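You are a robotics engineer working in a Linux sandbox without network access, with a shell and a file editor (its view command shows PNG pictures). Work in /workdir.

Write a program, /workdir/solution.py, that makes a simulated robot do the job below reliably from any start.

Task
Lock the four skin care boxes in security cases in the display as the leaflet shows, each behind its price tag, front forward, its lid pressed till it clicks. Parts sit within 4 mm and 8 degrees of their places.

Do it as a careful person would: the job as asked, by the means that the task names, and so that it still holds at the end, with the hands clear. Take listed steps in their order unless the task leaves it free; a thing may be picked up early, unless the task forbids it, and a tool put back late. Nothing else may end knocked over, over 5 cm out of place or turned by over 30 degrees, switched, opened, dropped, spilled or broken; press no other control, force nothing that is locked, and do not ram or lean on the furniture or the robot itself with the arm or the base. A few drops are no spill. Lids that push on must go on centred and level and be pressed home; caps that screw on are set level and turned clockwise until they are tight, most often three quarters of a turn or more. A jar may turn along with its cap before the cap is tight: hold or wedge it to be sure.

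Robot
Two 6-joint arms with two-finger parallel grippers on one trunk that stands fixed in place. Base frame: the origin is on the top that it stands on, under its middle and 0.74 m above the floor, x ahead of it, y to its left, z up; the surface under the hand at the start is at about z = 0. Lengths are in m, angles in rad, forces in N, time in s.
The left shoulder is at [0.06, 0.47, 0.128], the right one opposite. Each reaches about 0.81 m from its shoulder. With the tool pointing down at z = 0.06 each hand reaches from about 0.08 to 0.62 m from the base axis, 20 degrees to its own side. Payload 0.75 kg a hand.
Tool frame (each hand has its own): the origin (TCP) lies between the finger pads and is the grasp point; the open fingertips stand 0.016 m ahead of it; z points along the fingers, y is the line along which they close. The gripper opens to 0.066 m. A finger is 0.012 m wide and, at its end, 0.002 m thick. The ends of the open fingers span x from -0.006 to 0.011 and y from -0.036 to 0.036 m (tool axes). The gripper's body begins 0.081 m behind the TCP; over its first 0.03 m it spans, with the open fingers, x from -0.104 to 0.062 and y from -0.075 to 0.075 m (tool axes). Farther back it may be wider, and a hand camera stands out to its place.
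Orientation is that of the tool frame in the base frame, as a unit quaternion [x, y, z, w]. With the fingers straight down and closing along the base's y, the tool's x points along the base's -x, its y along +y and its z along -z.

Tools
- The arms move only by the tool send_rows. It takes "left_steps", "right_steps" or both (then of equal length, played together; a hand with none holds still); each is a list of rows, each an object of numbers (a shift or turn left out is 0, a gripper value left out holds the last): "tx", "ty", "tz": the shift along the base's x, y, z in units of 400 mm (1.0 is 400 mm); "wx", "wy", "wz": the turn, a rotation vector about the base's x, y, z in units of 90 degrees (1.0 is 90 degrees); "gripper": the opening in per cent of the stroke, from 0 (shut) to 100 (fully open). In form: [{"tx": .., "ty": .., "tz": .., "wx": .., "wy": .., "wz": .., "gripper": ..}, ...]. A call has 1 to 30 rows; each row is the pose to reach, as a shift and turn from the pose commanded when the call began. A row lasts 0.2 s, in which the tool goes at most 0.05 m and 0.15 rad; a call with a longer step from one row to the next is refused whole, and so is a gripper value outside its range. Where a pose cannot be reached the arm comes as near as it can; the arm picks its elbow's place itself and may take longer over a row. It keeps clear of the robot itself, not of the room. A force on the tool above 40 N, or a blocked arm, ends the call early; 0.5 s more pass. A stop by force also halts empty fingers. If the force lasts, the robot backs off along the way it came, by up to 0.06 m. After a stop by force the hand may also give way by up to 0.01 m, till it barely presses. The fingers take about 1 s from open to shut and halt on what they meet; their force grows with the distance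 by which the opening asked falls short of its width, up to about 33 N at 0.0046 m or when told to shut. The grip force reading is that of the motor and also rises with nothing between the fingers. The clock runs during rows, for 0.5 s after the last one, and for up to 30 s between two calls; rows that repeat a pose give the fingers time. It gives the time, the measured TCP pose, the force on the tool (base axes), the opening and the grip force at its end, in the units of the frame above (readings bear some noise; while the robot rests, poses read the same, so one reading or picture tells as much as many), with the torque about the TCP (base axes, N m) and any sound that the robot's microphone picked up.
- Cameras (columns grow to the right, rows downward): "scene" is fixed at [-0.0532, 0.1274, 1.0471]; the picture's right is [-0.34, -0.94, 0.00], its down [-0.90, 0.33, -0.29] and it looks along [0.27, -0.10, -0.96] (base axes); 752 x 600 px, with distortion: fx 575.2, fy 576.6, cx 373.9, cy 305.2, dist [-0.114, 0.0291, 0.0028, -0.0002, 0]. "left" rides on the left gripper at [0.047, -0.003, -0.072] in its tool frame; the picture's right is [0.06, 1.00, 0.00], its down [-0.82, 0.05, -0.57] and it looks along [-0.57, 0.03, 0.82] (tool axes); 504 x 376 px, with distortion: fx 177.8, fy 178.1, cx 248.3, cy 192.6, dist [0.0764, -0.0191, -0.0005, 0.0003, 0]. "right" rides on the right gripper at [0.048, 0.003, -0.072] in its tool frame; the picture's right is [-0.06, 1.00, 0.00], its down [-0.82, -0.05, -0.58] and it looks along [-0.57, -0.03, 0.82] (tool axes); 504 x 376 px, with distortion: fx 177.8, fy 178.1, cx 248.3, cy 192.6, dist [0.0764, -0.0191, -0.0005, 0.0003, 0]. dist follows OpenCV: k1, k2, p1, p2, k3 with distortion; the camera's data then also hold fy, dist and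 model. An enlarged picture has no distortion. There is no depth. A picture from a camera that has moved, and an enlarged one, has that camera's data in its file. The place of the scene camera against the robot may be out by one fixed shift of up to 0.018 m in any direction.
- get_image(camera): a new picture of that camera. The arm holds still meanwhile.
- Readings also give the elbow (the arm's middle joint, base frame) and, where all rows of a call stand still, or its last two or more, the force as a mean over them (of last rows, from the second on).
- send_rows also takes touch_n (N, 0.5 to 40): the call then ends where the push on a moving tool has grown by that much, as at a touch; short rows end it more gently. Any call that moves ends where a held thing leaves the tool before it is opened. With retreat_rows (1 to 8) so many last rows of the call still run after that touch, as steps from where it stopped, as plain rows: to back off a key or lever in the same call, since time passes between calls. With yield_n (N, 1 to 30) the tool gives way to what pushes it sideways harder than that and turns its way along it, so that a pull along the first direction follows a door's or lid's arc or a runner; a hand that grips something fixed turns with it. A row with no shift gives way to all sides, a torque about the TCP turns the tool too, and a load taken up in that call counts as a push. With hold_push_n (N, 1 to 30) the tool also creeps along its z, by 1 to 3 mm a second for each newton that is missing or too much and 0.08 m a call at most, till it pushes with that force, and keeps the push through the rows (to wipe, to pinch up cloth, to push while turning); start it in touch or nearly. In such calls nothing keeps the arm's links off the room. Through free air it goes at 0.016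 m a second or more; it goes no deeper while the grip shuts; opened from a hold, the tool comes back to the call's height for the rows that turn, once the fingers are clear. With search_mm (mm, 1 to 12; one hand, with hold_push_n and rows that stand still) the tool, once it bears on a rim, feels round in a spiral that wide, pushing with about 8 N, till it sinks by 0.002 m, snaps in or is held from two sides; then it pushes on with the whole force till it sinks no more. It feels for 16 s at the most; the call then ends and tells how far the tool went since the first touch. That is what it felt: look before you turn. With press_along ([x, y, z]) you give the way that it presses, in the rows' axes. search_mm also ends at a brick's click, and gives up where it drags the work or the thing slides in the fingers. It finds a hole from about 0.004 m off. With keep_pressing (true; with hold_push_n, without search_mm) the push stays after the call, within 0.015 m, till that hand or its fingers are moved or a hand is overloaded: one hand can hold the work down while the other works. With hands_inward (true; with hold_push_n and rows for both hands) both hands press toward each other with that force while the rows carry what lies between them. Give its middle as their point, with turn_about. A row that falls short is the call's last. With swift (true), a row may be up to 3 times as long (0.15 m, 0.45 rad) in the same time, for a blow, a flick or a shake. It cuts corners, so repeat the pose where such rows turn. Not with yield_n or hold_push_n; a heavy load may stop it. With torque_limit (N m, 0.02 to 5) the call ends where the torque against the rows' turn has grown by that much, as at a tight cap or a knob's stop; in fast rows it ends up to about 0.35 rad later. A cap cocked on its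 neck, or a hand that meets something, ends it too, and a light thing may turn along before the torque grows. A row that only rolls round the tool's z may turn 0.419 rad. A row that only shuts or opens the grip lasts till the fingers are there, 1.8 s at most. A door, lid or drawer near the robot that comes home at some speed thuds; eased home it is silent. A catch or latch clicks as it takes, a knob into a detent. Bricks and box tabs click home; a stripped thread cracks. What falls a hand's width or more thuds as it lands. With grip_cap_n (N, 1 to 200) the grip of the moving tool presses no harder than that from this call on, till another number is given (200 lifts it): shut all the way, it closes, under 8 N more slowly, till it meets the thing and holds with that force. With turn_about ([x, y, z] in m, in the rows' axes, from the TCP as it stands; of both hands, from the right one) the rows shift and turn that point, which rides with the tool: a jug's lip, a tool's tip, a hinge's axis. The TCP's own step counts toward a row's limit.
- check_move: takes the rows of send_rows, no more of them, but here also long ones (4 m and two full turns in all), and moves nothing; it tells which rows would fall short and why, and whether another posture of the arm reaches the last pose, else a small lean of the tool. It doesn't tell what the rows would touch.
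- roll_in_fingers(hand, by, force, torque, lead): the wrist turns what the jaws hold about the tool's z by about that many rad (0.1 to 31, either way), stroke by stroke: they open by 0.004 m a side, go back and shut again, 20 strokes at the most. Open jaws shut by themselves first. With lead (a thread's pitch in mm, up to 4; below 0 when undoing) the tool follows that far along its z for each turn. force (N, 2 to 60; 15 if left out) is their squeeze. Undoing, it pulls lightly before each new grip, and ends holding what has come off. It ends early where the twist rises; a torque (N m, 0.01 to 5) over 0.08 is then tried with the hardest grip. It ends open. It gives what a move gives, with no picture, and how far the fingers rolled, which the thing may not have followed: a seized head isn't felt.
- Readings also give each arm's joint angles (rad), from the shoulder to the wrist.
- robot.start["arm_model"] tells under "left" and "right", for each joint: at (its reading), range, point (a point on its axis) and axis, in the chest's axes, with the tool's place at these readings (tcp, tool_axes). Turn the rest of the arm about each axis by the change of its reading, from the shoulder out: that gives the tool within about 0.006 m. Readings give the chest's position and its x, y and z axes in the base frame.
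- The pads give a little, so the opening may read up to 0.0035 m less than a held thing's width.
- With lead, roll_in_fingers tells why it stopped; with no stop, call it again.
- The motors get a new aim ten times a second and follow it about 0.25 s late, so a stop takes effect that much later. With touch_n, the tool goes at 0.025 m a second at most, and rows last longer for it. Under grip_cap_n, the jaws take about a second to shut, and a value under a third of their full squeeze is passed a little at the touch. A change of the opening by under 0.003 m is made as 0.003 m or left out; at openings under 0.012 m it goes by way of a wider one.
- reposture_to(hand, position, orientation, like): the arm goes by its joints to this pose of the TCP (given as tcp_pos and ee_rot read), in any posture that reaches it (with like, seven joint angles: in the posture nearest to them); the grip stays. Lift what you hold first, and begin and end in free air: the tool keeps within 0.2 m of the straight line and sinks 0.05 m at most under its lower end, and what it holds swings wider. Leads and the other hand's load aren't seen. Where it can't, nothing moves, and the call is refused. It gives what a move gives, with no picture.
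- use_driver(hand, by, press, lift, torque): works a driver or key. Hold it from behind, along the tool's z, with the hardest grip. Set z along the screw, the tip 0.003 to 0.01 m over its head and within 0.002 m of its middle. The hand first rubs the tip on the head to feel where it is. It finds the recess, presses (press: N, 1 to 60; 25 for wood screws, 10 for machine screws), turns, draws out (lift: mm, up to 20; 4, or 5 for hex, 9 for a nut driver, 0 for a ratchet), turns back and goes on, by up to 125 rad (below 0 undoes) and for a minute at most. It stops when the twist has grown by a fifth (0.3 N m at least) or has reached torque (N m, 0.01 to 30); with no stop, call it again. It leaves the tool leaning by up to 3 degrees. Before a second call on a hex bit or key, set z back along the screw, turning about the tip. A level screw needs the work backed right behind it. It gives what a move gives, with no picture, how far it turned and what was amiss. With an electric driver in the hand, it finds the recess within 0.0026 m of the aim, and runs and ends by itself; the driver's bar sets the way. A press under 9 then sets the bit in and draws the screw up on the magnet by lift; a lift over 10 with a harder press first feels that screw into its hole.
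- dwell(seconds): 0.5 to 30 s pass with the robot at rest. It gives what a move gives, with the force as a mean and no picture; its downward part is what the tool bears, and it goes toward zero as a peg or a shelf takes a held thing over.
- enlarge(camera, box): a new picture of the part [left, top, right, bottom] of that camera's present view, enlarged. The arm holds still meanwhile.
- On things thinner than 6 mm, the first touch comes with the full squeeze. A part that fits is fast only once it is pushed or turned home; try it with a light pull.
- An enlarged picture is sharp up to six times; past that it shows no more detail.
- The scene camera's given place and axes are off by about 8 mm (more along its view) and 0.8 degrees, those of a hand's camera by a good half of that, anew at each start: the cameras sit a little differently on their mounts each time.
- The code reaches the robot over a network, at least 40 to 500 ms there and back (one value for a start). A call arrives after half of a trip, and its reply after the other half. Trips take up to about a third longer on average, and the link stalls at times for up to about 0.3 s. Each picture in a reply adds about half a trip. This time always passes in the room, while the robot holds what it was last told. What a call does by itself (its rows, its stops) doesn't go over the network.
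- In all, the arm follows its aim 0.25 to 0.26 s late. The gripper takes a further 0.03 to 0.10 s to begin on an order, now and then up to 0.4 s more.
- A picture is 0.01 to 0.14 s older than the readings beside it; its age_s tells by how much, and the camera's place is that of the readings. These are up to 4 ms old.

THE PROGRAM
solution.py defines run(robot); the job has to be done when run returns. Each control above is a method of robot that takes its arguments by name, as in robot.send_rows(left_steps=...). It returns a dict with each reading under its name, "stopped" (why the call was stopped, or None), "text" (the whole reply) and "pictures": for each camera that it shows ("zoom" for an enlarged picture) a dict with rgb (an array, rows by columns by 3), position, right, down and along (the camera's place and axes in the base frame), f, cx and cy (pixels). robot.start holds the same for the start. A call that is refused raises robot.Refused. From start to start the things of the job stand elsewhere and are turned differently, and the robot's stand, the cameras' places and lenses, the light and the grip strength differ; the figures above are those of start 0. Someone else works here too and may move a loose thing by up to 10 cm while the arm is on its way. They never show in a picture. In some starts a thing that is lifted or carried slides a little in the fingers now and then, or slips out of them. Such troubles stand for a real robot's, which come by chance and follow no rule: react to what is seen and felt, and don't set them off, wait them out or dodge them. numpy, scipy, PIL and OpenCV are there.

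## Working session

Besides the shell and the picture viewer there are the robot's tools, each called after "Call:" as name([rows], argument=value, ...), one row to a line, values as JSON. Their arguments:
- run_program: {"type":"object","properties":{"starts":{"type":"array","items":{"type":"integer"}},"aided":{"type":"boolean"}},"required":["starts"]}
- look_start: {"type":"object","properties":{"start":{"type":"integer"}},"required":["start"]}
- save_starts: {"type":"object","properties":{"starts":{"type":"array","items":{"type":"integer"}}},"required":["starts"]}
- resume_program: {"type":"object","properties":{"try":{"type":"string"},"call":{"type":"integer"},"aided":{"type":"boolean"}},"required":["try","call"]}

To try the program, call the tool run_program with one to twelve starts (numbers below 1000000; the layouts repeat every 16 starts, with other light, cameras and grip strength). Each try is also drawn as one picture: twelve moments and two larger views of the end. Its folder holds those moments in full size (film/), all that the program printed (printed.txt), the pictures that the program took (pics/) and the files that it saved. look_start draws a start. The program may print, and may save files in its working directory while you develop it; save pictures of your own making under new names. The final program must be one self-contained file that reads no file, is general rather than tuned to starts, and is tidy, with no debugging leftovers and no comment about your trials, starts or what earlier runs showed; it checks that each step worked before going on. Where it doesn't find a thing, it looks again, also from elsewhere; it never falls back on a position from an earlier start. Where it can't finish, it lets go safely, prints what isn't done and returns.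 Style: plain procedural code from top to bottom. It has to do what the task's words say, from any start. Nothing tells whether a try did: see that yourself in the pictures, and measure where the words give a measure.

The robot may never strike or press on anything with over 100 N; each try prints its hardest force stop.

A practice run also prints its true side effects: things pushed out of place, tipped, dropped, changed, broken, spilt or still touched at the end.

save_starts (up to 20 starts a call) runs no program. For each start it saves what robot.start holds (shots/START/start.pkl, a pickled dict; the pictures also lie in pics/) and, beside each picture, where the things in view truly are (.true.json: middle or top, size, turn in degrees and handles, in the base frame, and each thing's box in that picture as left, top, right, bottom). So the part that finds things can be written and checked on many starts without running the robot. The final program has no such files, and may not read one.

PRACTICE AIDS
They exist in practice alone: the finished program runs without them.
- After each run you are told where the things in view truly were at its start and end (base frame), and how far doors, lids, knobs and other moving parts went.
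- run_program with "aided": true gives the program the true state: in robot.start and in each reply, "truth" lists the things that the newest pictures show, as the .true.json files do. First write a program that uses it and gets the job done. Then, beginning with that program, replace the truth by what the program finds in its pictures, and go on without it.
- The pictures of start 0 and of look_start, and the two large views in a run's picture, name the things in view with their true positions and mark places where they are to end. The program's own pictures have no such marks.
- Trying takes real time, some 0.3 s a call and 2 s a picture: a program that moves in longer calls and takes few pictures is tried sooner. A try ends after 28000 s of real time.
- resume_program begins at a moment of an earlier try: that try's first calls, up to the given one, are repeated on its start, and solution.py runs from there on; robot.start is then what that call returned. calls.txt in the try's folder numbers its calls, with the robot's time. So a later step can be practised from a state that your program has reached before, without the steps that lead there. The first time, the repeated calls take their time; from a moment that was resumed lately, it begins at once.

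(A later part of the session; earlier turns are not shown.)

```bash
cd /workdir; cat src/00_head* src/10_models*
```

```text
"""Lock four skin care boxes in security cases in a display.

Order of work, as on the leaflet: cases into the pockets, boxes into the cases, lids pressed on.
Places come from fitting edge models of the parts to the pictures.  The scene camera finds
the parts; the hand camera then measures the hand, the held part and its place before every grip
and every insertion.
"""
import itertools

import cv2
import numpy as np
from scipy.spatial.transform import Rotation

MM = 0.001
DEG = np.pi / 180
HANDS = ("left", "right")
UP = np.array([0.0, 0.0, 1.0])
STROKE = 0.066
SHOULDER = {"left": np.array([0.06, 0.47, 0.128]), "right": np.array([0.06, -0.47, 0.128])}


class Trouble(Exception):
    """A step did not work."""


# ---------------------------------------------------------------- poses

def rot_x(a):
    c, s = np.cos(a), np.sin(a)
    return np.array([[1.0, 0, 0], [0, c, -s], [0, s, c]])


def rot_y(a):
    c, s = np.cos(a), np.sin(a)
    return np.array([[c, 0, s], [0, 1.0, 0], [-s, 0, c]])


def rot_z(a):
    c, s = np.cos(a), np.sin(a)
    return np.array([[c, -s, 0], [s, c, 0], [0, 0, 1.0]])


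def pose(p=(0, 0, 0), R=np.eye(3)):
    T = np.eye(4)
    T[:3, :3] = R
    T[:3, 3] = p
    return T


def inverse(T):
    return pose(-T[:3, :3].T @ T[:3, 3], T[:3, :3].T)


def place(T, points):
    return np.asarray(points) @ T[:3, :3].T + T[:3, 3]


def shifted(T, by):
    return pose(T[:3, 3] + by, T[:3, :3])


def nudged(T, d):
    """T shifted by d[:3] and turned about its own origin by the rotation vector d[3:]."""
    return pose(T[:3, 3] + d[:3], cv2.Rodrigues(np.array(d[3:], float))[0] @ T[:3, :3])


def offset(A, B):
    """The nudge that takes B to A."""
    return np.r_[A[:3, 3] - B[:3, 3], Rotation.from_matrix(A[:3, :3] @ B[:3, :3].T).as_rotvec()]


def spread(shift_mm, turn_deg):
    """Covariance of a nudge from its standard deviations."""
    return np.diag(np.r_[np.ones(3) * shift_mm * MM, np.ones(3) * turn_deg * DEG] ** 2)


def norm(v):
    return np.linalg.norm(v, axis=-1)


def unit(v):
    return v / (norm(v)[..., None] + 1e-12)


# ---------------------------------------------------------------- shapes of the things
# A thing's frame lies in the middle of its bounding box, z up, its front towards -y.

SIZE = {name: np.array(size) * MM for name, size in {
    "tall case": (42, 42, 86), "wide case": (64, 48, 50),
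    "tall lid": (48, 48, 34), "wide lid": (70, 54, 34),
    "serum": (34, 34, 98), "night cream": (56, 40, 62),
    "day cream": (56, 40, 62), "sun fluid": (34, 34, 98),
    "display": (305, 80.2, 26), "leaflet": (420.5, 300.7, 3)}.items()}
BOXES = ("serum", "night cream", "day cream", "sun fluid")
CASE_FLOOR, CASE_WALL, CASE_BAND, LID_KNOB, POCKET_FLOOR, BOX_FOOT = np.array([3, 1.3, 7, 3, 8, 4]) * MM
# The display's pockets from the robot's left to its right: place along the display, size, box.
POCKETS = ((-117.4 * MM, "tall", "serum"), (-44.15 * MM, "wide", "night cream"),
           (44.15 * MM, "wide", "day cream"), (117.4 * MM, "tall", "sun fluid"))
# A finger's outline as its hand's camera sees it, in tool axes, with y counted from its pad.
FINGER = np.array([(-25.2, 6.5, -50.1), (-2.2, 0.4, 16.9), (8.5, 0.1, 15.1), (19.2, 22.5, -36.7)]) * MM

# The middle of the pads in tool axes.
PAD = np.array([3, 0, 8]) * MM

# Weights on red, green and blue under which a material stands out from what lies round it.
LIGHT = np.array([0.33, 0.34, 0.33])
CLEAR = np.array([-0.9, 0.0, 1.5])
GREY = np.array([-1.0, 0.0, 1.25])
RIM = np.array([-0.35, 0.2, 1.0])
GREEN = np.array([-0.3, 1.0, -0.7])
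TINT = {"serum": np.array([-0.1, -0.9, 0.8]), "night cream": np.array([0.5, -0.9, -0.1]),
        "day cream": np.array([-1.0, 0.3, 0.4]), "sun fluid": np.array([0.8, -0.3, -0.8])}


def edge(a, b, inward, normal, other, outline, crease=(0, 0, 0), width=0.0):
    """An edge of the face with this normal; other is the normal of the face beyond it.

    outline and crease weigh the colours where that other face is turned away and where it is seen.
    With a width, it is a thin line and not a step.
    """
    return np.r_[a, b, inward, normal, other, outline, crease, width]


def block_edges(middle, size, colour):
    edges = []
    for i, j in itertools.permutations(range(3), 2):
        ei, ej, ek = np.eye(3)[[i, j, 3 - i - j]]
        for si, sj in itertools.product((-1, 1), repeat=2):
            m = middle + (si * ei + sj * ej) * size / 2
            edges.append(edge(m - ek * size / 2, m + ek * size / 2, -sj * ej, si * ei, sj * ej, colour, LIGHT))
    return edges


def outline_edges(corners, colour, normal=UP, width=0.0):
    middle = np.mean(corners, axis=0)
    return [edge(a, b, unit(middle - (a + b) / 2), normal, -normal, colour, width=width)
            for a, b in zip(corners, np.roll(corners, 1, axis=0))]


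def rectangle(x, y, z, half_x, half_y):
    return np.array([[x + i * half_x, y + j * half_y, z] for i, j in ((-1, -1), (1, -1), (1, 1), (-1, 1))])


def circle(x, y, z, radius, n):
    a = np.arange(n) * 2 * np.pi / n
    radius = radius / np.cos(np.pi / n)
    return np.c_[x + radius * np.cos(a), y + radius * np.sin(a), np.full(n, z)]


def finger_outline(side, opening):
    return (FINGER + [0, opening / 2, 0]) * [1, side, 1]


def shape_from(edges, blocks):
    """A shape: samples every few millimetres along its edges, and its opaque blocks (middle, size)."""
    edges = np.array(edges)
    count = np.maximum(1, (norm(edges[:, 3:6] - edges[:, :3]) - 2 * MM) // (4 * MM)).astype(int)
    number = np.repeat(np.arange(len(edges)), count)
    e = edges[number]
    share = np.concatenate([(np.arange(n) + 1.0) / (n + 1) for n in count])[:, None]
    return dict(point=e[:, :3] + share * (e[:, 3:6] - e[:, :3]), along=unit(e[:, 3:6] - e[:, :3]),
                inward=e[:, 6:9], normal=e[:, 9:12], other=e[:, 12:15], outline=e[:, 15:18],
                crease=e[:, 18:21], width=e[:, 21], number=number, blocks=blocks)


def build_shape(kind):
    size = SIZE[kind]
    top = size[2] / 2
    if kind in BOXES:
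        blocks = [(np.zeros(3), size)]
        edges = block_edges(*blocks[0], TINT[kind])
    elif kind.endswith("lid"):
        blocks = [(-UP * LID_KNOB / 2, size - UP * LID_KNOB)]
        edges = block_edges(*blocks[0], -LIGHT) + outline_edges(circle(0, 0, top, 11 * MM, 20), LIGHT)
    elif kind.endswith("case"):
        blocks = [(UP * (CASE_FLOOR / 2 - top), np.r_[size[:2], CASE_FLOOR])]
        edges = block_edges(*blocks[0], CLEAR)
        edges += outline_edges(rectangle(0, 0, top, *(size[:2] / 2 - 0.2 * MM)), RIM, width=1.3 * MM)
    elif kind == "leaflet":
        blocks = [(np.zeros(3), size)]
        edges = outline_edges(rectangle(0, 0, top, *size[:2] / 2), LIGHT)
    else:
        rail = np.array([size[0], 3.75 * MM, 27.3 * MM])
        blocks = [(np.zeros(3), size), (np.array([0, -size[1] - rail[1], rail[2] - size[2]]) / 2, rail)]
        edges = block_edges(*blocks[0], -LIGHT) + block_edges(*blocks[1], GREEN)
        for x, form, _ in POCKETS:
            edges += outline_edges(rectangle(x, 0, top, *(SIZE[form + " case"][:2] / 2 + 4.25 * MM)), -LIGHT)
        tab = np.array([14, 49.6, 2]) * MM
        for side in (-1, 1):
            edges += block_edges(np.array([side * (size[0] + tab[0]), 0, tab[2] - size[2]]) / 2, tab, -LIGHT)
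    return shape_from(edges, blocks)


def side_on_case(kind):
    """A case that is seen from the side shows only its floor and the band round its mouth."""
    size, blocks = SIZE[kind], SHAPE[kind]["blocks"]
    edges = block_edges(*blocks[0], GREY)
    for i, side in itertools.product((0, 1), (-1, 1)):
        across = np.eye(3)[i]
        band = np.r_[size[:2], CASE_BAND] * (1 - across) + across * CASE_WALL
        middle = UP * (size[2] - CASE_BAND) / 2 + side * across * (size - CASE_WALL) / 2
        edges += [e for e in block_edges(middle, band, GREY) if e[1 - i] != e[4 - i]]
    return shape_from(edges, blocks)


def upright(T):
    return T[2, 2] > 0.9


def side_on(thing, eye):
    """Whether a thing is a fallen case that is seen from the side."""
    T = thing["pose"]
    return bool(thing.get("tumbled") and "case" in thing["kind"] and unit(eye - T[:3, 3]) @ T[:3, 2] < 0.75)


SHAPE = {kind: build_shape(kind) for kind in SIZE}
SHAPE.update({kind + " side on": side_on_case(kind) for kind in ("tall case", "wide case")})
SHAPE["fingers"] = shape_from([e for side in (-1, 1) for e in outline_edges(finger_outline(side, STROKE), -LIGHT, -UP)[1:]], [])
# The front and inner edges of the two plates on which the arms stand, in the base frame.
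SHAPE["plates"] = shape_from([e for side in (-1, 1) for e in outline_edges(
    (circle(0, 0, 5 * MM, 102.3 * MM, 8) @ rot_z(112.5 * DEG) + SHOULDER["left"] * [1, 1, 0]) * [1, side, 1], -LIGHT)[1:5]], [])
```

```bash
cd /workdir; cat src/30_arm* src/35_motion* src/40_eyes*
```

```text
# ---------------------------------------------------------------- arm geometry

UPPER_ARM, ELBOW_OFFSET, FOREARM, HAND_LENGTH = np.hypot(0.3, 0.06), np.arctan2(0.06, 0.3), 0.3, 0.1997
JOINT_LOW = np.array([-2.9, -1.7, 0.3, -1.6, 0.15, -3.02])
JOINT_HIGH = np.array([2.9, 1.2, 3.05, 1.6, 2.18, 3.02])


def links(hand, q):
    """Elbow, wrist, tool pose and joint axes at these joint angles."""
    waist = rot_z(q[0])
    fore = waist @ rot_y(q[1] + q[2])
    rolled = fore @ rot_z(q[3])
    R = rolled @ rot_y(q[4]) @ rot_z(q[5])
    elbow = SHOULDER[hand] + UPPER_ARM * (waist @ rot_y(q[1] + ELBOW_OFFSET))[:, 2]
    wrist = elbow + FOREARM * fore[:, 2]
    axes = np.array([UP, waist[:, 1], waist[:, 1], fore[:, 2], rolled[:, 1], R[:, 2]])
    return elbow, wrist, pose(wrist + HAND_LENGTH * R[:, 2], R), axes


def tool_pose(hand, q):
    return links(hand, q)[2]


def joint_angles(hand, T):
    """Joint angles for a tool pose; beyond reach, those of the stretched arm."""
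    w = T[:3, 3] - HAND_LENGTH * T[:3, 2] - SHOULDER[hand]
    c = np.clip((w @ w - UPPER_ARM ** 2 - FOREARM ** 2) / (2 * UPPER_ARM * FOREARM), -1, 0.975)
    bend, swing = np.arccos(c), np.arctan2(w[1], w[0])
    lean = np.arctan2(np.hypot(w[0], w[1]), w[2]) - np.arctan2(FOREARM * np.sin(bend), UPPER_ARM + FOREARM * c)
    M = (rot_z(swing) @ rot_y(lean + bend)).T @ T[:3, :3]
    return np.array([swing, lean - ELBOW_OFFSET, bend + ELBOW_OFFSET, np.arctan2(M[1, 2], M[0, 2]),
                     np.arccos(np.clip(M[2, 2], -1, 1)), np.arctan2(M[2, 1], -M[2, 0])])


def joint_room(q):
    """The least distance of any joint from its limit."""
    return min((q - JOINT_LOW).min(), (JOINT_HIGH - q).min())


def jacobian(hand, q):
    elbow, wrist, T, axes = links(hand, q)
    pivots = np.array([SHOULDER[hand], SHOULDER[hand], elbow, wrist, wrist, wrist])
    return np.c_[np.cross(axes, T[:3, 3] - pivots), axes].T


def lever(arm_vector):
    """How a nudge of a frame moves a frame that is fixed to it at this distance."""
    A = np.eye(6)
    A[:3, 3:] = np.cross(arm_vector, np.eye(3))
    return A


# ---------------------------------------------------------------- moving by the readings

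LAG_UP = np.array([3.0, -2.0, 1.0, 3.0, 5.0, 3.0]) / 1000
LAG_DOWN = np.array([-3.0, -36.0, -15.0, -3.0, -4.0, -3.0]) / 1000


def reading(job, hand):
    return pose(job["reply"][hand + "_tcp_pos"], Rotation.from_quat(job["reply"][hand + "_ee_rot"]).as_matrix())


def reposture(job, hand, T):
    """Go to a pose in free air; the pose commanded is then known exactly."""
    q, side = joint_angles(hand, T), -np.sign(SHOULDER[hand][1])
    job["reply"] = job["robot"].reposture_to(hand=hand, position=T[:3, 3].tolist(),
                                             orientation=Rotation.from_matrix(T[:3, :3]).as_quat().tolist(),
                                             like=np.insert(q * [side, 1, 1, side, 1, side], 2, 0).tolist())
    job[hand].update(command=T, synced=True)


def rows_to(start, poses):
    steps = [offset(T, start) / np.repeat([0.4, np.pi / 2], 3) for T in poses]
    return [dict(zip(("tx", "ty", "tz", "wx", "wy", "wz"), step.tolist())) for step in steps]


def send(job, hand, commands, opening=None):
    """Play commanded poses, with more rows between those that lie too far apart."""
    arm = job[hand]
    poses = []
    for T in commands:
        last = poses[-1] if poses else arm["command"]
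        d = offset(T, last)
        n = int(max(norm(d[:3]) / 0.049, norm(d[3:]) / 0.148)) + 1
        poses += [nudged(last, d * (i + 1) / n) for i in range(n)]
    while poses:
        batch = list(itertools.takewhile(lambda T: norm(offset(T, arm["command"])[3:]) < 2.9, poses[:30]))
        rows = rows_to(arm["command"], batch)
        if opening is not None:
            for row in rows:
                row["gripper"] = float(np.clip(100 * opening / STROKE, 0, 100))
        reply = job["reply"] = job["robot"].send_rows(**{hand + "_steps": rows})
        arm["command"], poses = batch[-1], poses[len(batch):]
        if arm["load"] and any(sound in str(reply.get("heard")) for sound in ("snap", "click")):
            arm["load"]["clicked"] = True
        if "out of reach" in reply["text"]:
            arm["failed"].append(true_tool(hand, joint_angles(hand, batch[-1]), arm["errors"]))
        if reply["stopped"] or "out of reach" in reply["text"]:
            for side in HANDS if reply["stopped"] else [hand]:
                job[side].update(command=reading(job, side), synced=False)
            raise Trouble("the %s arm fell short: %s" % (hand, reply["stopped"] or "out of reach"))


def lag_scale(hand, q):
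    """The shoulder's friction grows with the load of the outstretched arm."""
    return np.array([1, max(norm((links(hand, q)[1] - SHOULDER[hand])[:2]), 0.12) / 0.43, 1, 1, 1, 1])


def follow(job, hand, path, opening=None):
    """Take the joints along a path, each commanded ahead by its friction lag, and learn that lag anew."""
    arm = job[hand]
    first = last = joint_angles(hand, reading(job, hand))
    ahead = (joint_angles(hand, arm["command"]) - first) / lag_scale(hand, first)
    way, commands = np.zeros(6), []
    for q in path:
        going = np.abs(q - last) > 0.0012
        way = np.where(going, np.sign(q - last), way)
        last = np.where(going, q, last)
        lag = np.where(way > 0, arm["lag_up"], np.where(way < 0, arm["lag_down"], ahead))
        commands.append(tool_pose(hand, np.clip(q + lag * lag_scale(hand, q), JOINT_LOW - 0.1, JOINT_HIGH + 0.015)))
    send(job, hand, commands + commands[-1:], opening)
    now = joint_angles(hand, reading(job, hand))
    behind = (joint_angles(hand, arm["command"]) - now) / lag_scale(hand, now)
    if arm["synced"] and np.abs(now - path[-1]).max() < 0.02:
        arm["lag_up"] += 0.5 * (way > 0) * np.clip(behind - arm["lag_up"], -0.006, 0.006)
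        arm["lag_down"] += 0.5 * (way < 0) * np.clip(behind - arm["lag_down"], -0.006, 0.006)


def timed(hand, corners, speed):
    """Joint angles, one set a row, along a line of joint angles; it starts and ends slowly."""
    poses = [tool_pose(hand, q) for q in corners]
    steps = [offset(b, a) for a, b in zip(poses, poses[1:])]
    marks = np.r_[0, np.cumsum([max(norm(d[:3]) / (0.2 * speed), norm(d[3:]) / 0.13, 1e-6) for d in steps])]
    pace = np.ones(int(marks[-1] + 1.9))
    pace[0] *= 0.7
    pace[-1] *= 0.35
    at = np.cumsum(pace) / pace.sum() * marks[-1]
    return np.array([np.interp(at, marks, column) for column in np.transpose(corners)]).T


# ---------------------------------------------------------------- where a hand truly is
# The readings are off by errors that the hand camera reveals.  A Kalman filter keeps them for each arm:
# joint offsets (6), sag (2), the foot's place (6), the tool's seat (6) and a rest that changes on the way (6).

ERROR_SIZE = np.r_[[2.5 * DEG] * 6, [DEG] * 2, [2 * MM] * 3, [0.3 * DEG] * 3, [2 * MM] * 3, [0.6 * DEG] * 3, [MM] * 3, [0.3 * DEG] * 3]


def sag(q, errors):
    return np.array([0, errors[6] * (np.sin(q[1]) + np.sin(q[1] + q[2]) - 1), errors[7] * (np.sin(q[1] + q[2]) - 1), 0, 0, 0])


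def foot_error(hand, errors):
    return nudged(pose(SHOULDER[hand]), errors[8:14]) @ pose(-SHOULDER[hand])


def true_tool(hand, q, errors):
    """The tool's true pose at these readings of the joints."""
    T = tool_pose(hand, q + errors[:6] + sag(q, errors))
    return nudged(foot_error(hand, errors) @ T @ nudged(pose(), errors[14:20]), errors[20:])


def joints_for(job, hand, T):
    """The readings of the joints at which the tool truly has this pose."""
    errors = job[hand]["errors"]
    T = inverse(foot_error(hand, errors)) @ nudged(T, -errors[20:]) @ inverse(nudged(pose(), errors[14:20]))
    q = joint_angles(hand, T) - errors[:6]
    return q - sag(q, errors)


def joints_now(job, hand):
    return joint_angles(hand, reading(job, hand))


def tool_now(job, hand):
    return true_tool(hand, joints_now(job, hand), job[hand]["errors"])


def error_gradient(hand, q, errors, mount):
    """The true pose of what is mounted on the tool, and how it moves with each error."""
    T = true_tool(hand, q, errors) @ mount
    return T, np.array([offset(true_tool(hand, q, errors + 1e-5 * e) @ mount, T) / 1e-5 for e in np.eye(len(errors))]).T


def doubt_at(job, hand, q):
    """How far the tool may be from where it is thought to be at these joint angles (one standard deviation)."""
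    H = error_gradient(hand, q, job[hand]["errors"], pose())[1][:3]
    return np.sqrt(np.linalg.eigvalsh(H @ job[hand]["doubt"] @ H.T).max())


def camera_mount(picture, given):
    """How well a picture shows the open fingers, and where the hand camera sits by them."""
    fits = []
    for depth in (-8 * MM, 0, 8 * MM):
        fingers = dict(kind="fingers", pose=pose(given[:3, 2] * depth), cov=spread(8, 0.5))
        for shift, _ in best_shifts(picture, [visible_edges(picture, given, fingers)], 30, 2, 1):
            fingers["pose"] = shifted(fingers["pose"], given[:3, :2] @ shift * 0.07 / picture["f"])
            fits += fit([picture], steady(given), [fingers])[1]
    best = max(fits, key=lambda fingers: fingers["support"], default=dict(support=0, pose=pose()))
    return best["support"], inverse(best["pose"]) @ given if best["support"] > 0.4 else given


def mask_fingers(job, hand, picture):
    covered = np.zeros_like(picture["free"])
    for side in (-1, 1):
        outline = finger_outline(side, job["reply"][hand + "_width"])
        rest = outline[[3, 0, 0]] + np.array([(1.5, 200, 0), (-10, 200, -25), (-10, 3, -25)]) * MM * [1, side, 1]
        cv2.fillPoly(covered, [np.rint(project(picture, job[hand]["mount"], np.r_[outline, rest])[0]).astype(np.int32)], 1)
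    covered[:16] = 1
    picture["free"] &= 1 - cv2.dilate(covered, np.ones((7, 7), np.uint8))
    return picture


def picture_of(job, camera):
    return prepare(job["robot"].get_image(camera=camera)["pictures"][camera])


def among(thing, things):
    return any(thing is other for other in things)


def without(job, thing):
    """The job as it would stand without this thing."""
    return dict(job, things=[other for other in job["things"] if other is not thing])


def on_table(job):
    """The things whose place is known and that no hand holds."""
    return [thing for thing in job["things"] if not thing.get("lost") and not thing.get("held")]


def present_grip(picture, arm):
    """The grip that fits the picture best: the last one, or one to which the load can have slid between the pads."""
    eye = steady(arm["mount"])
    load = dict(arm["load"], held=False, pose=inverse(arm["grip"]), cov=spread(2, 3))
    last = fit([picture], eye, [load], (5, 3, 2))[1][0]
    if last["support"] > 0.8:
        return arm["grip"]
    guesses = []
    for turn, drop, sideways in itertools.product(np.arange(-30, 31, 5) * DEG, np.arange(-4, 25, 4) * MM, np.arange(-12, 13, 3) * MM):
        T = pose(PAD + (sideways, 0, drop), rot_y(turn)) @ pose(-PAD) @ load["pose"]
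        edges = visible_edges(picture, eye["pose"], dict(load, pose=T))
        guesses += [(score - 0.3 * abs(turn), T) for _, score in best_shifts(picture, [edges], 3, 3, 1)]
    best, most = arm["grip"], last["support"] + 0.1
    for _, T in sorted(guesses, key=lambda guess: -guess[0])[:6]:
        new = fit([picture], eye, [dict(load, pose=T, cov=spread(np.array([5, 1, 5]), np.array([2, 6, 1])))])[1][0]
        merit = new["support"] * min(1, new["seen"] / max(last["seen"], 1)) ** 0.5 - 0.4 * norm(offset(new["pose"], load["pose"])[3:])
        if merit > most:
            best, most = inverse(new["pose"]), merit
    return best


def anchored(job, thing):
    """A part has little play in its slot, so each picture reckons it from its place anew."""
    kind = thing["kind"]
    if thing.get("slot") is None:
        return thing
    return dict(thing, prior=turned_like(goal_pose(job, kind, thing["slot"]), thing["pose"], kind),
                cov=resting(1.3, 1.5) if kind in BOXES else resting(0.8, 1))


def learn_errors(arm, hand, q, camera):
    """Correct an arm's errors by the measured pose of its camera."""
    before = arm["errors"]
    for _ in range(3):
        eye, H = error_gradient(hand, q, arm["errors"], arm["mount"])
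        S = H @ arm["doubt"] @ H.T
        gain = arm["doubt"] @ H.T @ np.linalg.inv(S)
        arm["errors"] = before + gain @ (offset(camera["pose"], eye) + H @ (arm["errors"] - before))
    arm["doubt"] = arm["doubt"] - gain @ (S - camera["cov"]) @ gain.T


def look(job, hand, focus=(), picture=None):
    """Measure the hand, its load and the things in its view.  False if the picture doesn't match what is expected."""
    picture = mask_fingers(job, hand, picture or picture_of(job, hand))
    arm, q = job[hand], joints_now(job, hand)
    kept = np.r_[np.ones(20), np.full(6, np.exp(-norm(q - arm["looked_at"]) / 0.3))]
    arm["errors"] = arm["errors"] * kept
    arm["doubt"] = arm["doubt"] * np.outer(kept, kept) + np.diag(ERROR_SIZE ** 2 * np.r_[np.full(20, 0.0004), 1.15 - kept[20:] ** 2])
    arm["looked_at"] = q
    eye, H = error_gradient(hand, q, arm["errors"], arm["mount"])
    camera = dict(pose=eye, cov=H @ arm["doubt"] @ H.T)
    blur = 2.5 * picture["f"] * np.sqrt(np.trace(camera["cov"][3:, 3:]) / 3 + np.trace(camera["cov"][:3, :3]) / 3 / 0.17 ** 2)
    load = [arm["load"]] if arm["load"] else []
    for thing in load:
        arm["grip"] = present_grip(picture, arm)
        thing["pose"] = eye @ inverse(arm["grip"] @ arm["mount"])
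        thing["cov"] = lever(thing["pose"][:3, 3] - tool_now(job, hand)[:3, 3])
        thing["cov"] = thing["cov"] @ spread(2, 3) @ thing["cov"].T
    known = on_table(job) + load
    amount = {id(thing): visible_edges(picture, eye, thing, known)["weight"].sum() for thing in known}
    near = [t for t in on_table(job) if amount[id(t)] > 3 and t["kind"] != "leaflet" and (among(t, focus) or not t.get("missed"))]
    chosen = load + sorted(near, key=lambda t: -amount[id(t)] - 1000 * among(t, focus))[:7]
    others = [thing for thing in known if not among(thing, chosen)]
    start = [anchored(job, thing) for thing in chosen]
    refined, fitted = align(picture, camera, start, others, blur if blur > 7 else 0)
    if match(fitted) < 0.8:
        wider = align(picture, camera, start, others, max(1.5 * blur, 16))
        if match(wider[1]) > match(fitted) + 0.03:
            refined, fitted = wider
    arm.update(picture=picture, eye=refined)
    for thing in known:
        thing.update(seen=0, support=0)
    for thing, new in zip(chosen, fitted):
        thing.update(seen=new["seen"], support=new["support"])
    for thing, new in zip(load, fitted):
        if confirmed(thing):
            arm["grip"] = inverse(new["pose"]) @ refined["pose"] @ inverse(arm["mount"])
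            thing["pose"] = new["pose"] if match(fitted) >= 0.5 else tool_now(job, hand) @ inverse(arm["grip"])
    if match(fitted) < 0.5:
        return False
    learn_errors(arm, hand, q, refined)
    for thing, new in list(zip(chosen, fitted))[len(load):]:
        if confirmed(thing) and thing["kind"] != "display":
            if thing.get("slot") is None or thing["seen"] > 12 and thing["support"] > 0.75:
                thing.update(pose=new["pose"], cov=new["cov"] + resting(0.4, 0.4))
            read(picture, refined["pose"], thing, known)
            thing["missed"] = False
        elif thing["seen"] > 18 and thing["support"] < 0.2 and thing["kind"] != "display" and thing.get("slot") is None:
            thing["missed"] = True
    return True


def confirmed(thing):
    """Whether the last picture showed a thing where it is thought to be."""
    return thing["seen"] > 6 and thing["support"] > 0.55


# ---------------------------------------------------------------- the scene camera

PLATES = dict(kind="plates", pose=pose(), cov=spread(0.3, 0.03))


def enlarged(job, picture, point, times):
    """An enlarged picture of the scene camera round a point."""
    ray = (project(picture, job["scene"]["pose"], point)[0] - picture["centre"]) / picture["f"]
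    uv = picture["centre"] + picture["f"] * ray * (1 + np.dot(picture["barrel"], [ray @ ray, (ray @ ray) ** 2]))
    whole = np.array(picture["free"].shape[::-1])
    half = whole / times / 2
    uv = np.clip(uv, half, whole - half)
    return prepare(job["robot"].enlarge(camera="scene", box=[int(v) for v in np.r_[uv - half, uv + half]])["pictures"]["zoom"])


def first_survey(job):
    """Calibrate the scene camera and find the things in its picture."""
    picture = picture_of(job, "scene")
    given = dict(pose=picture["given"], cov=spread(12, 0.8))
    camera, plates = align(picture, given, [PLATES], [], 45)
    camera = camera if match(plates) > 0.4 else given
    things = search(picture, camera, [kind for kind in COUNT for _ in range(COUNT[kind])], [])
    pictures = [picture]
    for reaches in ((5, 3, 2, 2), (8, 5, 3, 2, 2)):
        start = [dict(thing, cov=resting(10, 5)) for thing in things]
        camera, (_, *things) = fit(pictures, dict(given, pose=camera["pose"], prior=given["pose"]), [PLATES] + start, reaches)
        job["scene"] = camera
        if len(pictures) == 1:
            points = [t["pose"][:3, 3] for t in things if t["kind"] in BOXES or (t["kind"] != "display" and t["merit"] < 0.7)]
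            points += [p for t in things if t["kind"] == "display" for p in place(t["pose"], [(-0.09, 0, 0), (0.09, 0, 0)])]
            pictures += [enlarged(job, picture, point, 4.5) for point in points]
    job["things"] = [dict(t, cov=t["cov"] + resting(0.4, 0.4 * (t["kind"] != "display"))) for t in things if t["support"] > 0.5]
    job["bare"] = without_parts(picture, camera["pose"], job["things"])
    for thing, zoom in itertools.product(job["things"], pictures[1:]):
        read(zoom, camera["pose"], thing, job["things"])
```

```bash
cd /workdir; cat src/50_plan*
```

```text
# ---------------------------------------------------------------- keeping clear

# Blocks round a finger (y counted from its pad) and round the gripper's body: from and to along x, y, z in mm.
FINGER_BLOCKS = (((-8, 13), (0, 8), (0, 17)), ((-15, 16), (0, 15), (-18, 0)),
                 ((-21, 20), (0, 23), (-36, -18)), ((-28, 30), (0, 42), (-81, -36)))
BODY_BLOCKS = (((-104, 62), (-75, 75), (-111, -81)), ((-110, 62), (-75, 75), (-240, -111)))
# The table, the robot's post and the arms' feet.
FIXED = [(pose((0.3, 0, -0.05)), (3, 3, 0.1)), (pose((0, 0, 0.4)), (0.045, 0.045, 0.8)), (pose((0, 0, 0.03)), (0.1, 0.1, 0.06))] + [
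    (pose(SHOULDER[hand] * [1, 1, 0]), size) for hand in HANDS for size in ((0.11, 0.11, 0.26), (0.155, 0.145, 0.2), (0.17, 0.17, 0.012))]


def hand_blocks(opening):
    spans = [np.array(block) * MM for block in BODY_BLOCKS]
    spans += [(np.array(block) * MM + [[0], [opening / 2], [0]]) * [[1], [side], [1]] for block in FINGER_BLOCKS for side in (-1, 1)]
    return [(pose(span.mean(axis=1)), np.ptp(span, axis=1)) for span in spans]


def bounds(things):
    return [(thing["pose"], SIZE[thing["kind"]]) for thing in things]


def obstacles(job, but=()):
    return FIXED + bounds(thing for thing in on_table(job) if not among(thing, but))


def clearance(poses, moving, fixed, most=0.03):
    """The least gap, up to a limit, between blocks that ride on these poses and fixed blocks."""
    A = (np.asarray(poses)[:, None] @ np.array([T for T, _ in moving])).reshape(-1, 4, 4)
    a = np.tile([size for _, size in moving], (len(poses), 1)) / 2
    B, b = np.array([T for T, _ in fixed]), np.array([size for _, size in fixed]) / 2
    apart = np.einsum("nmi,mij->nmj", A[:, None, :3, 3] - B[:, :3, 3], B[:, :3, :3])
    i, j = np.nonzero(norm(np.maximum(np.abs(apart) - b, 0)) < norm(a)[:, None] + most)
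    if not len(i):
        return most
    u, v = A[i, :3, :3].transpose(0, 2, 1), B[j, :3, :3].transpose(0, 2, 1)
    axes = np.concatenate([u, v, np.cross(u[:, :, None], v[:, None]).reshape(-1, 9, 3)], axis=1)
    axes = unit(axes) * (norm(axes) > 1e-3)[..., None]
    gaps = (np.abs(np.einsum("nki,ni->nk", axes, A[i, :3, 3] - B[j, :3, 3]))
            - np.einsum("nkl,nl->nk", np.abs(axes @ u.transpose(0, 2, 1)), a[i])
            - np.einsum("nkl,nl->nk", np.abs(axes @ v.transpose(0, 2, 1)), b[j]))
    return min(most, np.where(norm(axes) > 0.5, gaps, -1).max(axis=1).min())


def straight(job, hand, start, end):
    """Joint angles along a straight line between true poses of the tool."""
    d = offset(end, start)
    count = int(max(norm(d[:3]) / 0.015, norm(d[3:]) / 0.08)) + 2
    return np.array([joints_for(job, hand, nudged(start, d * share)) for share in np.linspace(0, 1, count)])


def room(q):
    """How far a posture keeps from the joints' limits and from the stretched arm."""
    return min(joint_room(q), q[2] - 0.5)


def swerved(job, hand, line, by):
    """A line of joint angles whose middle keeps so much farther from the post."""
    poses = [true_tool(hand, q, job[hand]["errors"]) for q in line]
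    bulges = by * np.sin(np.linspace(0, np.pi, len(line)))
    return np.array([joints_for(job, hand, shifted(T, bulge * unit(T[:3, 3] * [1, 1, 0]))) for T, bulge in zip(poses, bulges)])


def route(job, hand, start, end, moving, fixed, lowest=0.0):
    """Legs of joint angles from one true pose to another: up, across and down, as low as is clear.  None if there is no way."""
    errors = job[hand]["errors"]
    ends = min(clearance([start, end], moving, fixed), 0.005) - MM
    wanted = min(0.015 + 2 * doubt_at(job, hand, joints_for(job, hand, end)), 0.03)
    best, widest = None, 0.005
    for swerve, height in itertools.product((0, 0.07), np.arange(max(lowest, min(start[2, 3], end[2, 3])), 0.4, 0.012)):
        if widest > (0.014 if swerve else wanted):
            break
        above = [shifted(T, UP * max(0, height - T[2, 3])) for T in (start, end)]
        up, down = straight(job, hand, start, above[0]), straight(job, hand, above[1], end)
        across = np.linspace(up[-1], down[0], int(np.abs(up[-1] - down[0]).max() / 0.035) + 2)
        across = swerved(job, hand, across, swerve) if swerve else across
        gap = clearance([true_tool(hand, q, errors) for q in across], moving, fixed)
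        if gap > widest and min(map(joint_room, np.r_[up, across, down])) > -0.02 and all(
                clearance([true_tool(hand, q, errors) for q in leg], moving, fixed) >= ends for leg in (up, down)):
            best, widest = [leg for leg in (up, across, down) if np.abs(leg[0] - leg[-1]).max() > 0.002], gap + MM
    return best


# ---------------------------------------------------------------- choosing a grip

GRIP_DEPTH = {"tall case": 21 * MM, "wide case": 16 * MM, "tall lid": 16 * MM, "wide lid": 16 * MM}
LID_OVERLAP = 8 * MM
# The turns that lay a thing on each of its six sides.
SIDES = (np.eye(3), rot_x(np.pi / 2), rot_x(-np.pi / 2), rot_y(np.pi / 2), rot_y(-np.pi / 2), rot_x(np.pi))


def display_of(job):
    return next(thing for thing in job["things"] if thing["kind"] == "display")


def goal_pose(job, kind, slot):
    """Where a part belongs."""
    x, form, _ = POCKETS[slot]
    foot = POCKET_FLOOR + (BOX_FOOT if kind in BOXES else SIZE[form + " case"][2] - LID_OVERLAP if "lid" in kind else 0)
    return display_of(job)["pose"] @ pose((x, 0, foot + SIZE[kind][2] / 2 - SIZE["display"][2] / 2))


def entry_depth(kind, slot):
    """How far above its place a part's foot is level with the top of what it goes into or over."""
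    case, box = SIZE[POCKETS[slot][1] + " case"][2], SIZE[POCKETS[slot][2]][2]
    if kind in BOXES:
        return case - BOX_FOOT
    return SIZE["display"][2] - POCKET_FLOOR if "case" in kind else box + BOX_FOOT - case + LID_OVERLAP


def up_axis(T):
    """The axis of a frame that points upward most nearly."""
    axes = np.r_[np.eye(3), -np.eye(3)]
    return axes[np.argmax(axes @ T[2, :3])]


def grips(thing, shallow):
    """Tool poses in a thing's frame by which it can be taken as it rests, with its width there: deep, shallow or by the fingertips."""
    kind, size, up = thing["kind"], SIZE[thing["kind"]], up_axis(thing["pose"])
    for y in np.r_[np.eye(3), -np.eye(3)]:
        by_rim = y[2] and kind not in BOXES
        if y @ up == 0 and abs(y @ size) < 0.058 and not (by_rim and turns_to_go(kind, up) < 2):
            depth = (5 * MM if by_rim else GRIP_DEPTH.get(kind, 14 * MM), 3 * MM, -4.5 * MM)[shallow]
            anchor = up * (abs(up @ size) / 2 - depth)
            for tilt in range(-54, 55, 9) if depth > 0 else [0]:
                R = np.c_[np.cross(up, y), y, -up] @ rot_y(tilt * DEG)
                yield pose(anchor - R @ PAD, R), abs(y @ size)


def turns_to_go(kind, up):
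    """How many quarter turns between the fingers bring a thing upright that has this axis up."""
    return 0 if up[2] > 0 else 2 if up[2] < 0 or up[1] and SIZE[kind][0] > 0.058 else 1


def reach_cost(job, hand, T, rise, moving, fixed):
    """What it costs to have the tool at a pose and straight above it; infinite where it can't be."""
    lean = np.arccos(min(1, -T[2, 2]))
    if abs(T[2, 1]) > 0.6 or lean > 58 * DEG:
        return np.inf
    least = min(room(joints_for(job, hand, shifted(T, UP * h))) for h in (0, rise))
    if least < 0.06:
        return np.inf
    gap = clearance([shifted(T, UP * h) for h in np.linspace(0, rise, 4)], moving, fixed[1:], 0.015)
    if min(gap - 2 * MM, clearance([T], moving[:10], fixed[:1]) - 3 * MM) < 0:
        return np.inf
    tried = sum(norm(d[:2]) < 0.02 and norm(d[3:]) < 13 * DEG for d in (offset(T, other) for other in job[hand]["failed"]))
    return (lean / (30 * DEG)) ** 1.5 + 3 * max(0, 0.3 - least) + (0.015 - gap) / 0.006 + 3 * tried


def hover_rise(thing, T):
    """How far the tool rises from a grip till its fingertips stand well clear of the thing."""
    return thing["pose"][2, 3] + np.abs(thing["pose"][2, :3]) @ SIZE[thing["kind"]] / 2 + 0.04 - T[2, 3]


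def let_near(job, hand, T, margin):
    """Whether the robot lets a hand come down to a pose, with this margin; close to the arm's foot it has a say of its own."""
    foot = SHOULDER[hand] * [1, 1, 0]
    if clearance([T], hand_blocks(STROKE), [(pose(foot), (0.18, 0.17, 0.2))]) > 0.025:
        return True
    nearer = shifted(T, unit(foot - T[:3, 3] * [1, 1, 0]) * margin)
    path = list(np.linspace(joints_now(job, hand), joints_for(job, hand, shifted(T, UP * 0.2)), 8)[1:])
    path += [joints_for(job, hand, shifted(nearer, UP * height)) for height in (0.06, 0.04, 0.02, 0)]
    rows = rows_to(job[hand]["command"], [tool_pose(hand, q) for q in path])
    return "body" not in job["robot"].check_move(**{hand + "_steps": rows})["text"]


def pick_options(job, thing):
    """The ways of taking a thing, by its very top if need be; for one in a hand, the way it is held."""
    for hand in HANDS:
        if job[hand]["load"] is thing:
            return [dict(hand=hand, grip=job[hand]["grip"], width=job[hand]["width"], cost=0.0, thing=thing)]
    fixed, options = obstacles(job, [thing]), []
    for shallow in range(3 if thing.get("tumbled") or thing.get("failures") else 1):
        for hand, (grip, width) in itertools.product(HANDS if not options else (), grips(thing, shallow)):
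            T = thing["pose"] @ grip
            cost = reach_cost(job, hand, T, hover_rise(thing, T), hand_blocks(min(STROKE, width + 0.02)) + hand_blocks(width)[2:4], fixed)
            if cost < np.inf and not let_near(job, hand, T, 10 * MM):
                cost += 2.5 if let_near(job, hand, T, MM) else np.inf
            if cost < np.inf:
                options.append(dict(hand=hand, grip=grip, width=width, cost=cost + 3 * shallow, thing=thing))
    return options


def most_lean(kind, slot):
    """How far the tool may lean when it sets a thing down.  A lid is pressed, so the tool must stand straight over it."""
    return (58 if slot is None else 14 if "lid" in kind else 40) * DEG


def with_goals(job, options, goals, rise, fixed, lean):
    """Those ways of taking a thing that can also set it at one of the goals, the cheapest first."""
    plans = []
    for option, goal in itertools.product(options, goals):
        T = goal @ option["grip"]
        if -T[2, 2] > np.cos(lean):
            cost = reach_cost(job, option["hand"], T, rise, hand_blocks(min(STROKE, option["width"] + 0.012)), fixed)
            if cost < np.inf:
                plans.append(dict(option, goal=goal, cost=option["cost"] + cost))
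    return sorted(plans, key=lambda plan: plan["cost"])


def in_slot(job, slot):
    """The parts that have been set into a slot: case, box, lid."""
    parts = [thing for thing in job["things"] if slot is not None and thing.get("slot") == slot]
    return sorted(parts, key=lambda thing: parts_of(slot).index(thing["kind"]))


def parts_of(slot):
    _, form, box = POCKETS[slot]
    return [form + " case", box, form + " lid"]


def lacking(job, slot):
    return parts_of(slot)[len(in_slot(job, slot)):]


def seats_for(job, kind):
    """The slots that wait for a part of this size."""
    return [slot for slot in range(len(POCKETS)) for part in lacking(job, slot)[:1] if np.array_equal(SIZE[part], SIZE[kind])]


def in_the_way(job, thing, slot):
    """The loose parts that lie where a thing has to pass into its slot."""
    kind = thing["kind"]
    way = [shifted(goal_pose(job, kind, slot), UP * h) for h in np.linspace(0, entry_depth(kind, slot) + 0.015, 4)]
    return [other for other in parts_among(on_table(without(job, thing)))
            if other.get("slot") is None and clearance(way, [(pose(), SIZE[kind])], bounds([other])) < MM]


def direct_plans(job, thing, slot, options):
    """Ways to bring a thing to its slot, held near its top."""
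    kind = thing["kind"]
    if unread(thing) or in_the_way(job, thing, slot):
        return []
    options = [option for option in options if place(option["grip"], PAD)[2] > SIZE[kind][2] / 2 - 23.5 * MM]
    goals = [goal_pose(job, kind, slot) @ S for S in ([pose()] if kind in BOXES else symmetries(kind))]
    fixed = obstacles(job, [thing] + in_slot(job, slot))
    plans = with_goals(job, options, goals, entry_depth(kind, slot) + 0.02, fixed, most_lean(kind, slot))
    for plan in plans:
        blind = max(0, (plan["goal"] @ plan["grip"])[2, 0])
        plan.update(slot=slot, cost=plan["cost"] + 7 * blind)
    return plans


def free_spots(job, thing):
    """Places on the table with room for a thing and for the fingers round it."""
    spots = TABLE[30:140:5, 30:-30:5].reshape(-1, 3)
    free = np.full(len(spots), 0.05)
    for T, size in obstacles(job, [thing])[1:]:
        local = (spots + UP * 0.005 - T[:3, 3]) @ T[:3, :3]
        free = np.minimum(free, norm(np.maximum(np.abs(local) - np.array(size) / 2, 0)) - norm(SIZE[thing["kind"]][:2]) / 2)
    return spots[free > 0.015], free[free > 0.015]


def onward_cost(job, kind, T, slot):
    """What the next move costs for a thing at this pose: to its slot, or a quarter turn nearer to upright."""
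    thing = dict(kind=kind, pose=T, read=True)
    options = pick_options(job, thing)
    if upright(T):
        return min([plan["cost"] for plan in direct_plans(job, thing, slot, options)] + [np.inf])
    better = [R for R in SIDES if turns_to_go(kind, up_axis(R)) < turns_to_go(kind, up_axis(T))]
    return min([option["cost"] for option in options for R in better if -R[2] @ option["grip"][:3, 2] > np.cos(50 * DEG)] + [np.inf])


def detour_plans(job, thing, slot, options):
    """Ways to set a thing down on the table, as near to upright as can be, where it is better to take."""
    if not options:
        return []
    kind, (spots, free) = thing["kind"], free_spots(job, thing)
    near = SHOULDER[min(HANDS, key=lambda hand: norm(SHOULDER[hand] - goal_pose(job, kind, slot)[:3, 3]))]
    able = SHOULDER[min(options, key=lambda option: option["cost"])["hand"]]
    plans, fixed = [], obstacles(job, [thing])
    for turns in range(3):
        stretch = sum(np.maximum(0, np.abs(norm(spots - shoulder) - 0.38) - 0.1) for shoulder in ([able] if turns else [near, able]))
        chosen, sides = [], [R for R in SIDES if turns_to_go(kind, up_axis(R)) == turns]
        for spot in spots[np.argsort(stretch - 0.7 * free + 0.1 * norm(spots - thing["pose"][:3, 3]))]:
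            if len(chosen) < 7 and all(norm(spot - other) > 0.05 for other in chosen):
                chosen.append(spot)
        for spot, turn in itertools.product(chosen if not plans else [], np.arange(0, 360, 45) * DEG):
            goals = [pose(spot + UP * half_height(kind, R), rot_z(turn) @ R) for R in sides]
            plans += with_goals(job, options, goals, 0.02, fixed, most_lean(kind, None))[:1]
    rated_plans = []
    for plan in sorted(plans, key=lambda plan: plan["cost"]):
        if sum(plan["helps"] for plan in rated_plans) < 12:
            onward = onward_cost(without(job, thing), kind, plan["goal"], slot)
            rated_plans.append(dict(plan, slot=None, cost=plan["cost"] + 2 + min(onward, 12), helps=onward < np.inf))
    return rated_plans


def carrying(thing, grip, width):
    return hand_blocks(width) + [(inverse(grip), SIZE[thing["kind"]])]


def workable(job, plan):
    """Whether there is a way from the grip to the goal."""
    thing, grip = plan["thing"], plan["grip"]
    rise = 0.015 + (0 if plan["slot"] is None else entry_depth(thing["kind"], plan["slot"]))
    return route(job, plan["hand"], shifted(thing["pose"] @ grip, UP * 0.01), shifted(plan["goal"] @ grip, UP * rise),
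                 carrying(thing, grip, plan["width"]), obstacles(job, [thing])) is not None


def slot_for(kind):
    return next(slot for slot in range(len(POCKETS)) if kind in parts_of(slot))


def preference(job, plan):
    """Cheap plans first; among like ones, the hand that is out and the low parts, which tall ones would hem in."""
    tall = plan["slot"] is not None and POCKETS[plan["slot"]][1] == "tall"
    return plan["cost"] + 0.3 * job[plan["hand"]]["parked"] + 2.8 * tall + plan["thing"].get("failures", 0)


def best_of(job, plans, limit=np.inf):
    ranked = sorted((plan for plan in plans if plan["cost"] < limit), key=lambda plan: preference(job, plan))
    return next((plan for plan in ranked[:12] if workable(job, plan)), None)


def clearing_plan(job, stuck, slot):
    """A way to set aside a part that keeps a thing from being taken or from its slot."""
    places = np.array([stuck["pose"][:2, 3], goal_pose(job, stuck["kind"], slot)[:2, 3]])
    movable = [other for other in uncovered(job) if other is not stuck and (other.get("slot") is None or "case" in other["kind"])]
    if stuck.get("held") or not pick_options(dict(job, things=[thing for thing in job["things"] if not among(thing, movable)]), stuck):
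        return None
    stuck["failures"] = stuck.get("failures", 0) + 1
    movable.sort(key=lambda other: (not pick_options(without(job, other), stuck), norm(places - other["pose"][:2, 3]).min()))
    plans = (best_of(job, detour_plans(job, other, slot_for(other["kind"]), pick_options(job, other))) for other in movable[:4])
    return next(filter(None, plans), None)


def plan_move(job, pairs):
    """The best way to bring one of these things to its slot; else to a better place on the table; else to clear a neighbour away."""
    options = {id(thing): pick_options(job, thing) for thing, _ in pairs}
    due = [(thing, slot) for thing, slot in pairs if lacking(job, slot)[0] == thing["kind"] and not thing.get("regrip")]
    plans = [plan for thing, slot in due for plan in direct_plans(job, thing, slot, options[id(thing)])]
    plan = best_of(job, plans, 3.3) or best_of(job, plans + [
        plan for thing, slot in pairs for plan in detour_plans(job, thing, slot, options[id(thing)])
        if plan["helps"] or thing.get("held") or thing.get("tumbled")]) or clearing_plan(job, *pairs[0])
    if not plan:
        raise Trouble("no way to move the " + pairs[0][0]["kind"])
    return plan
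```

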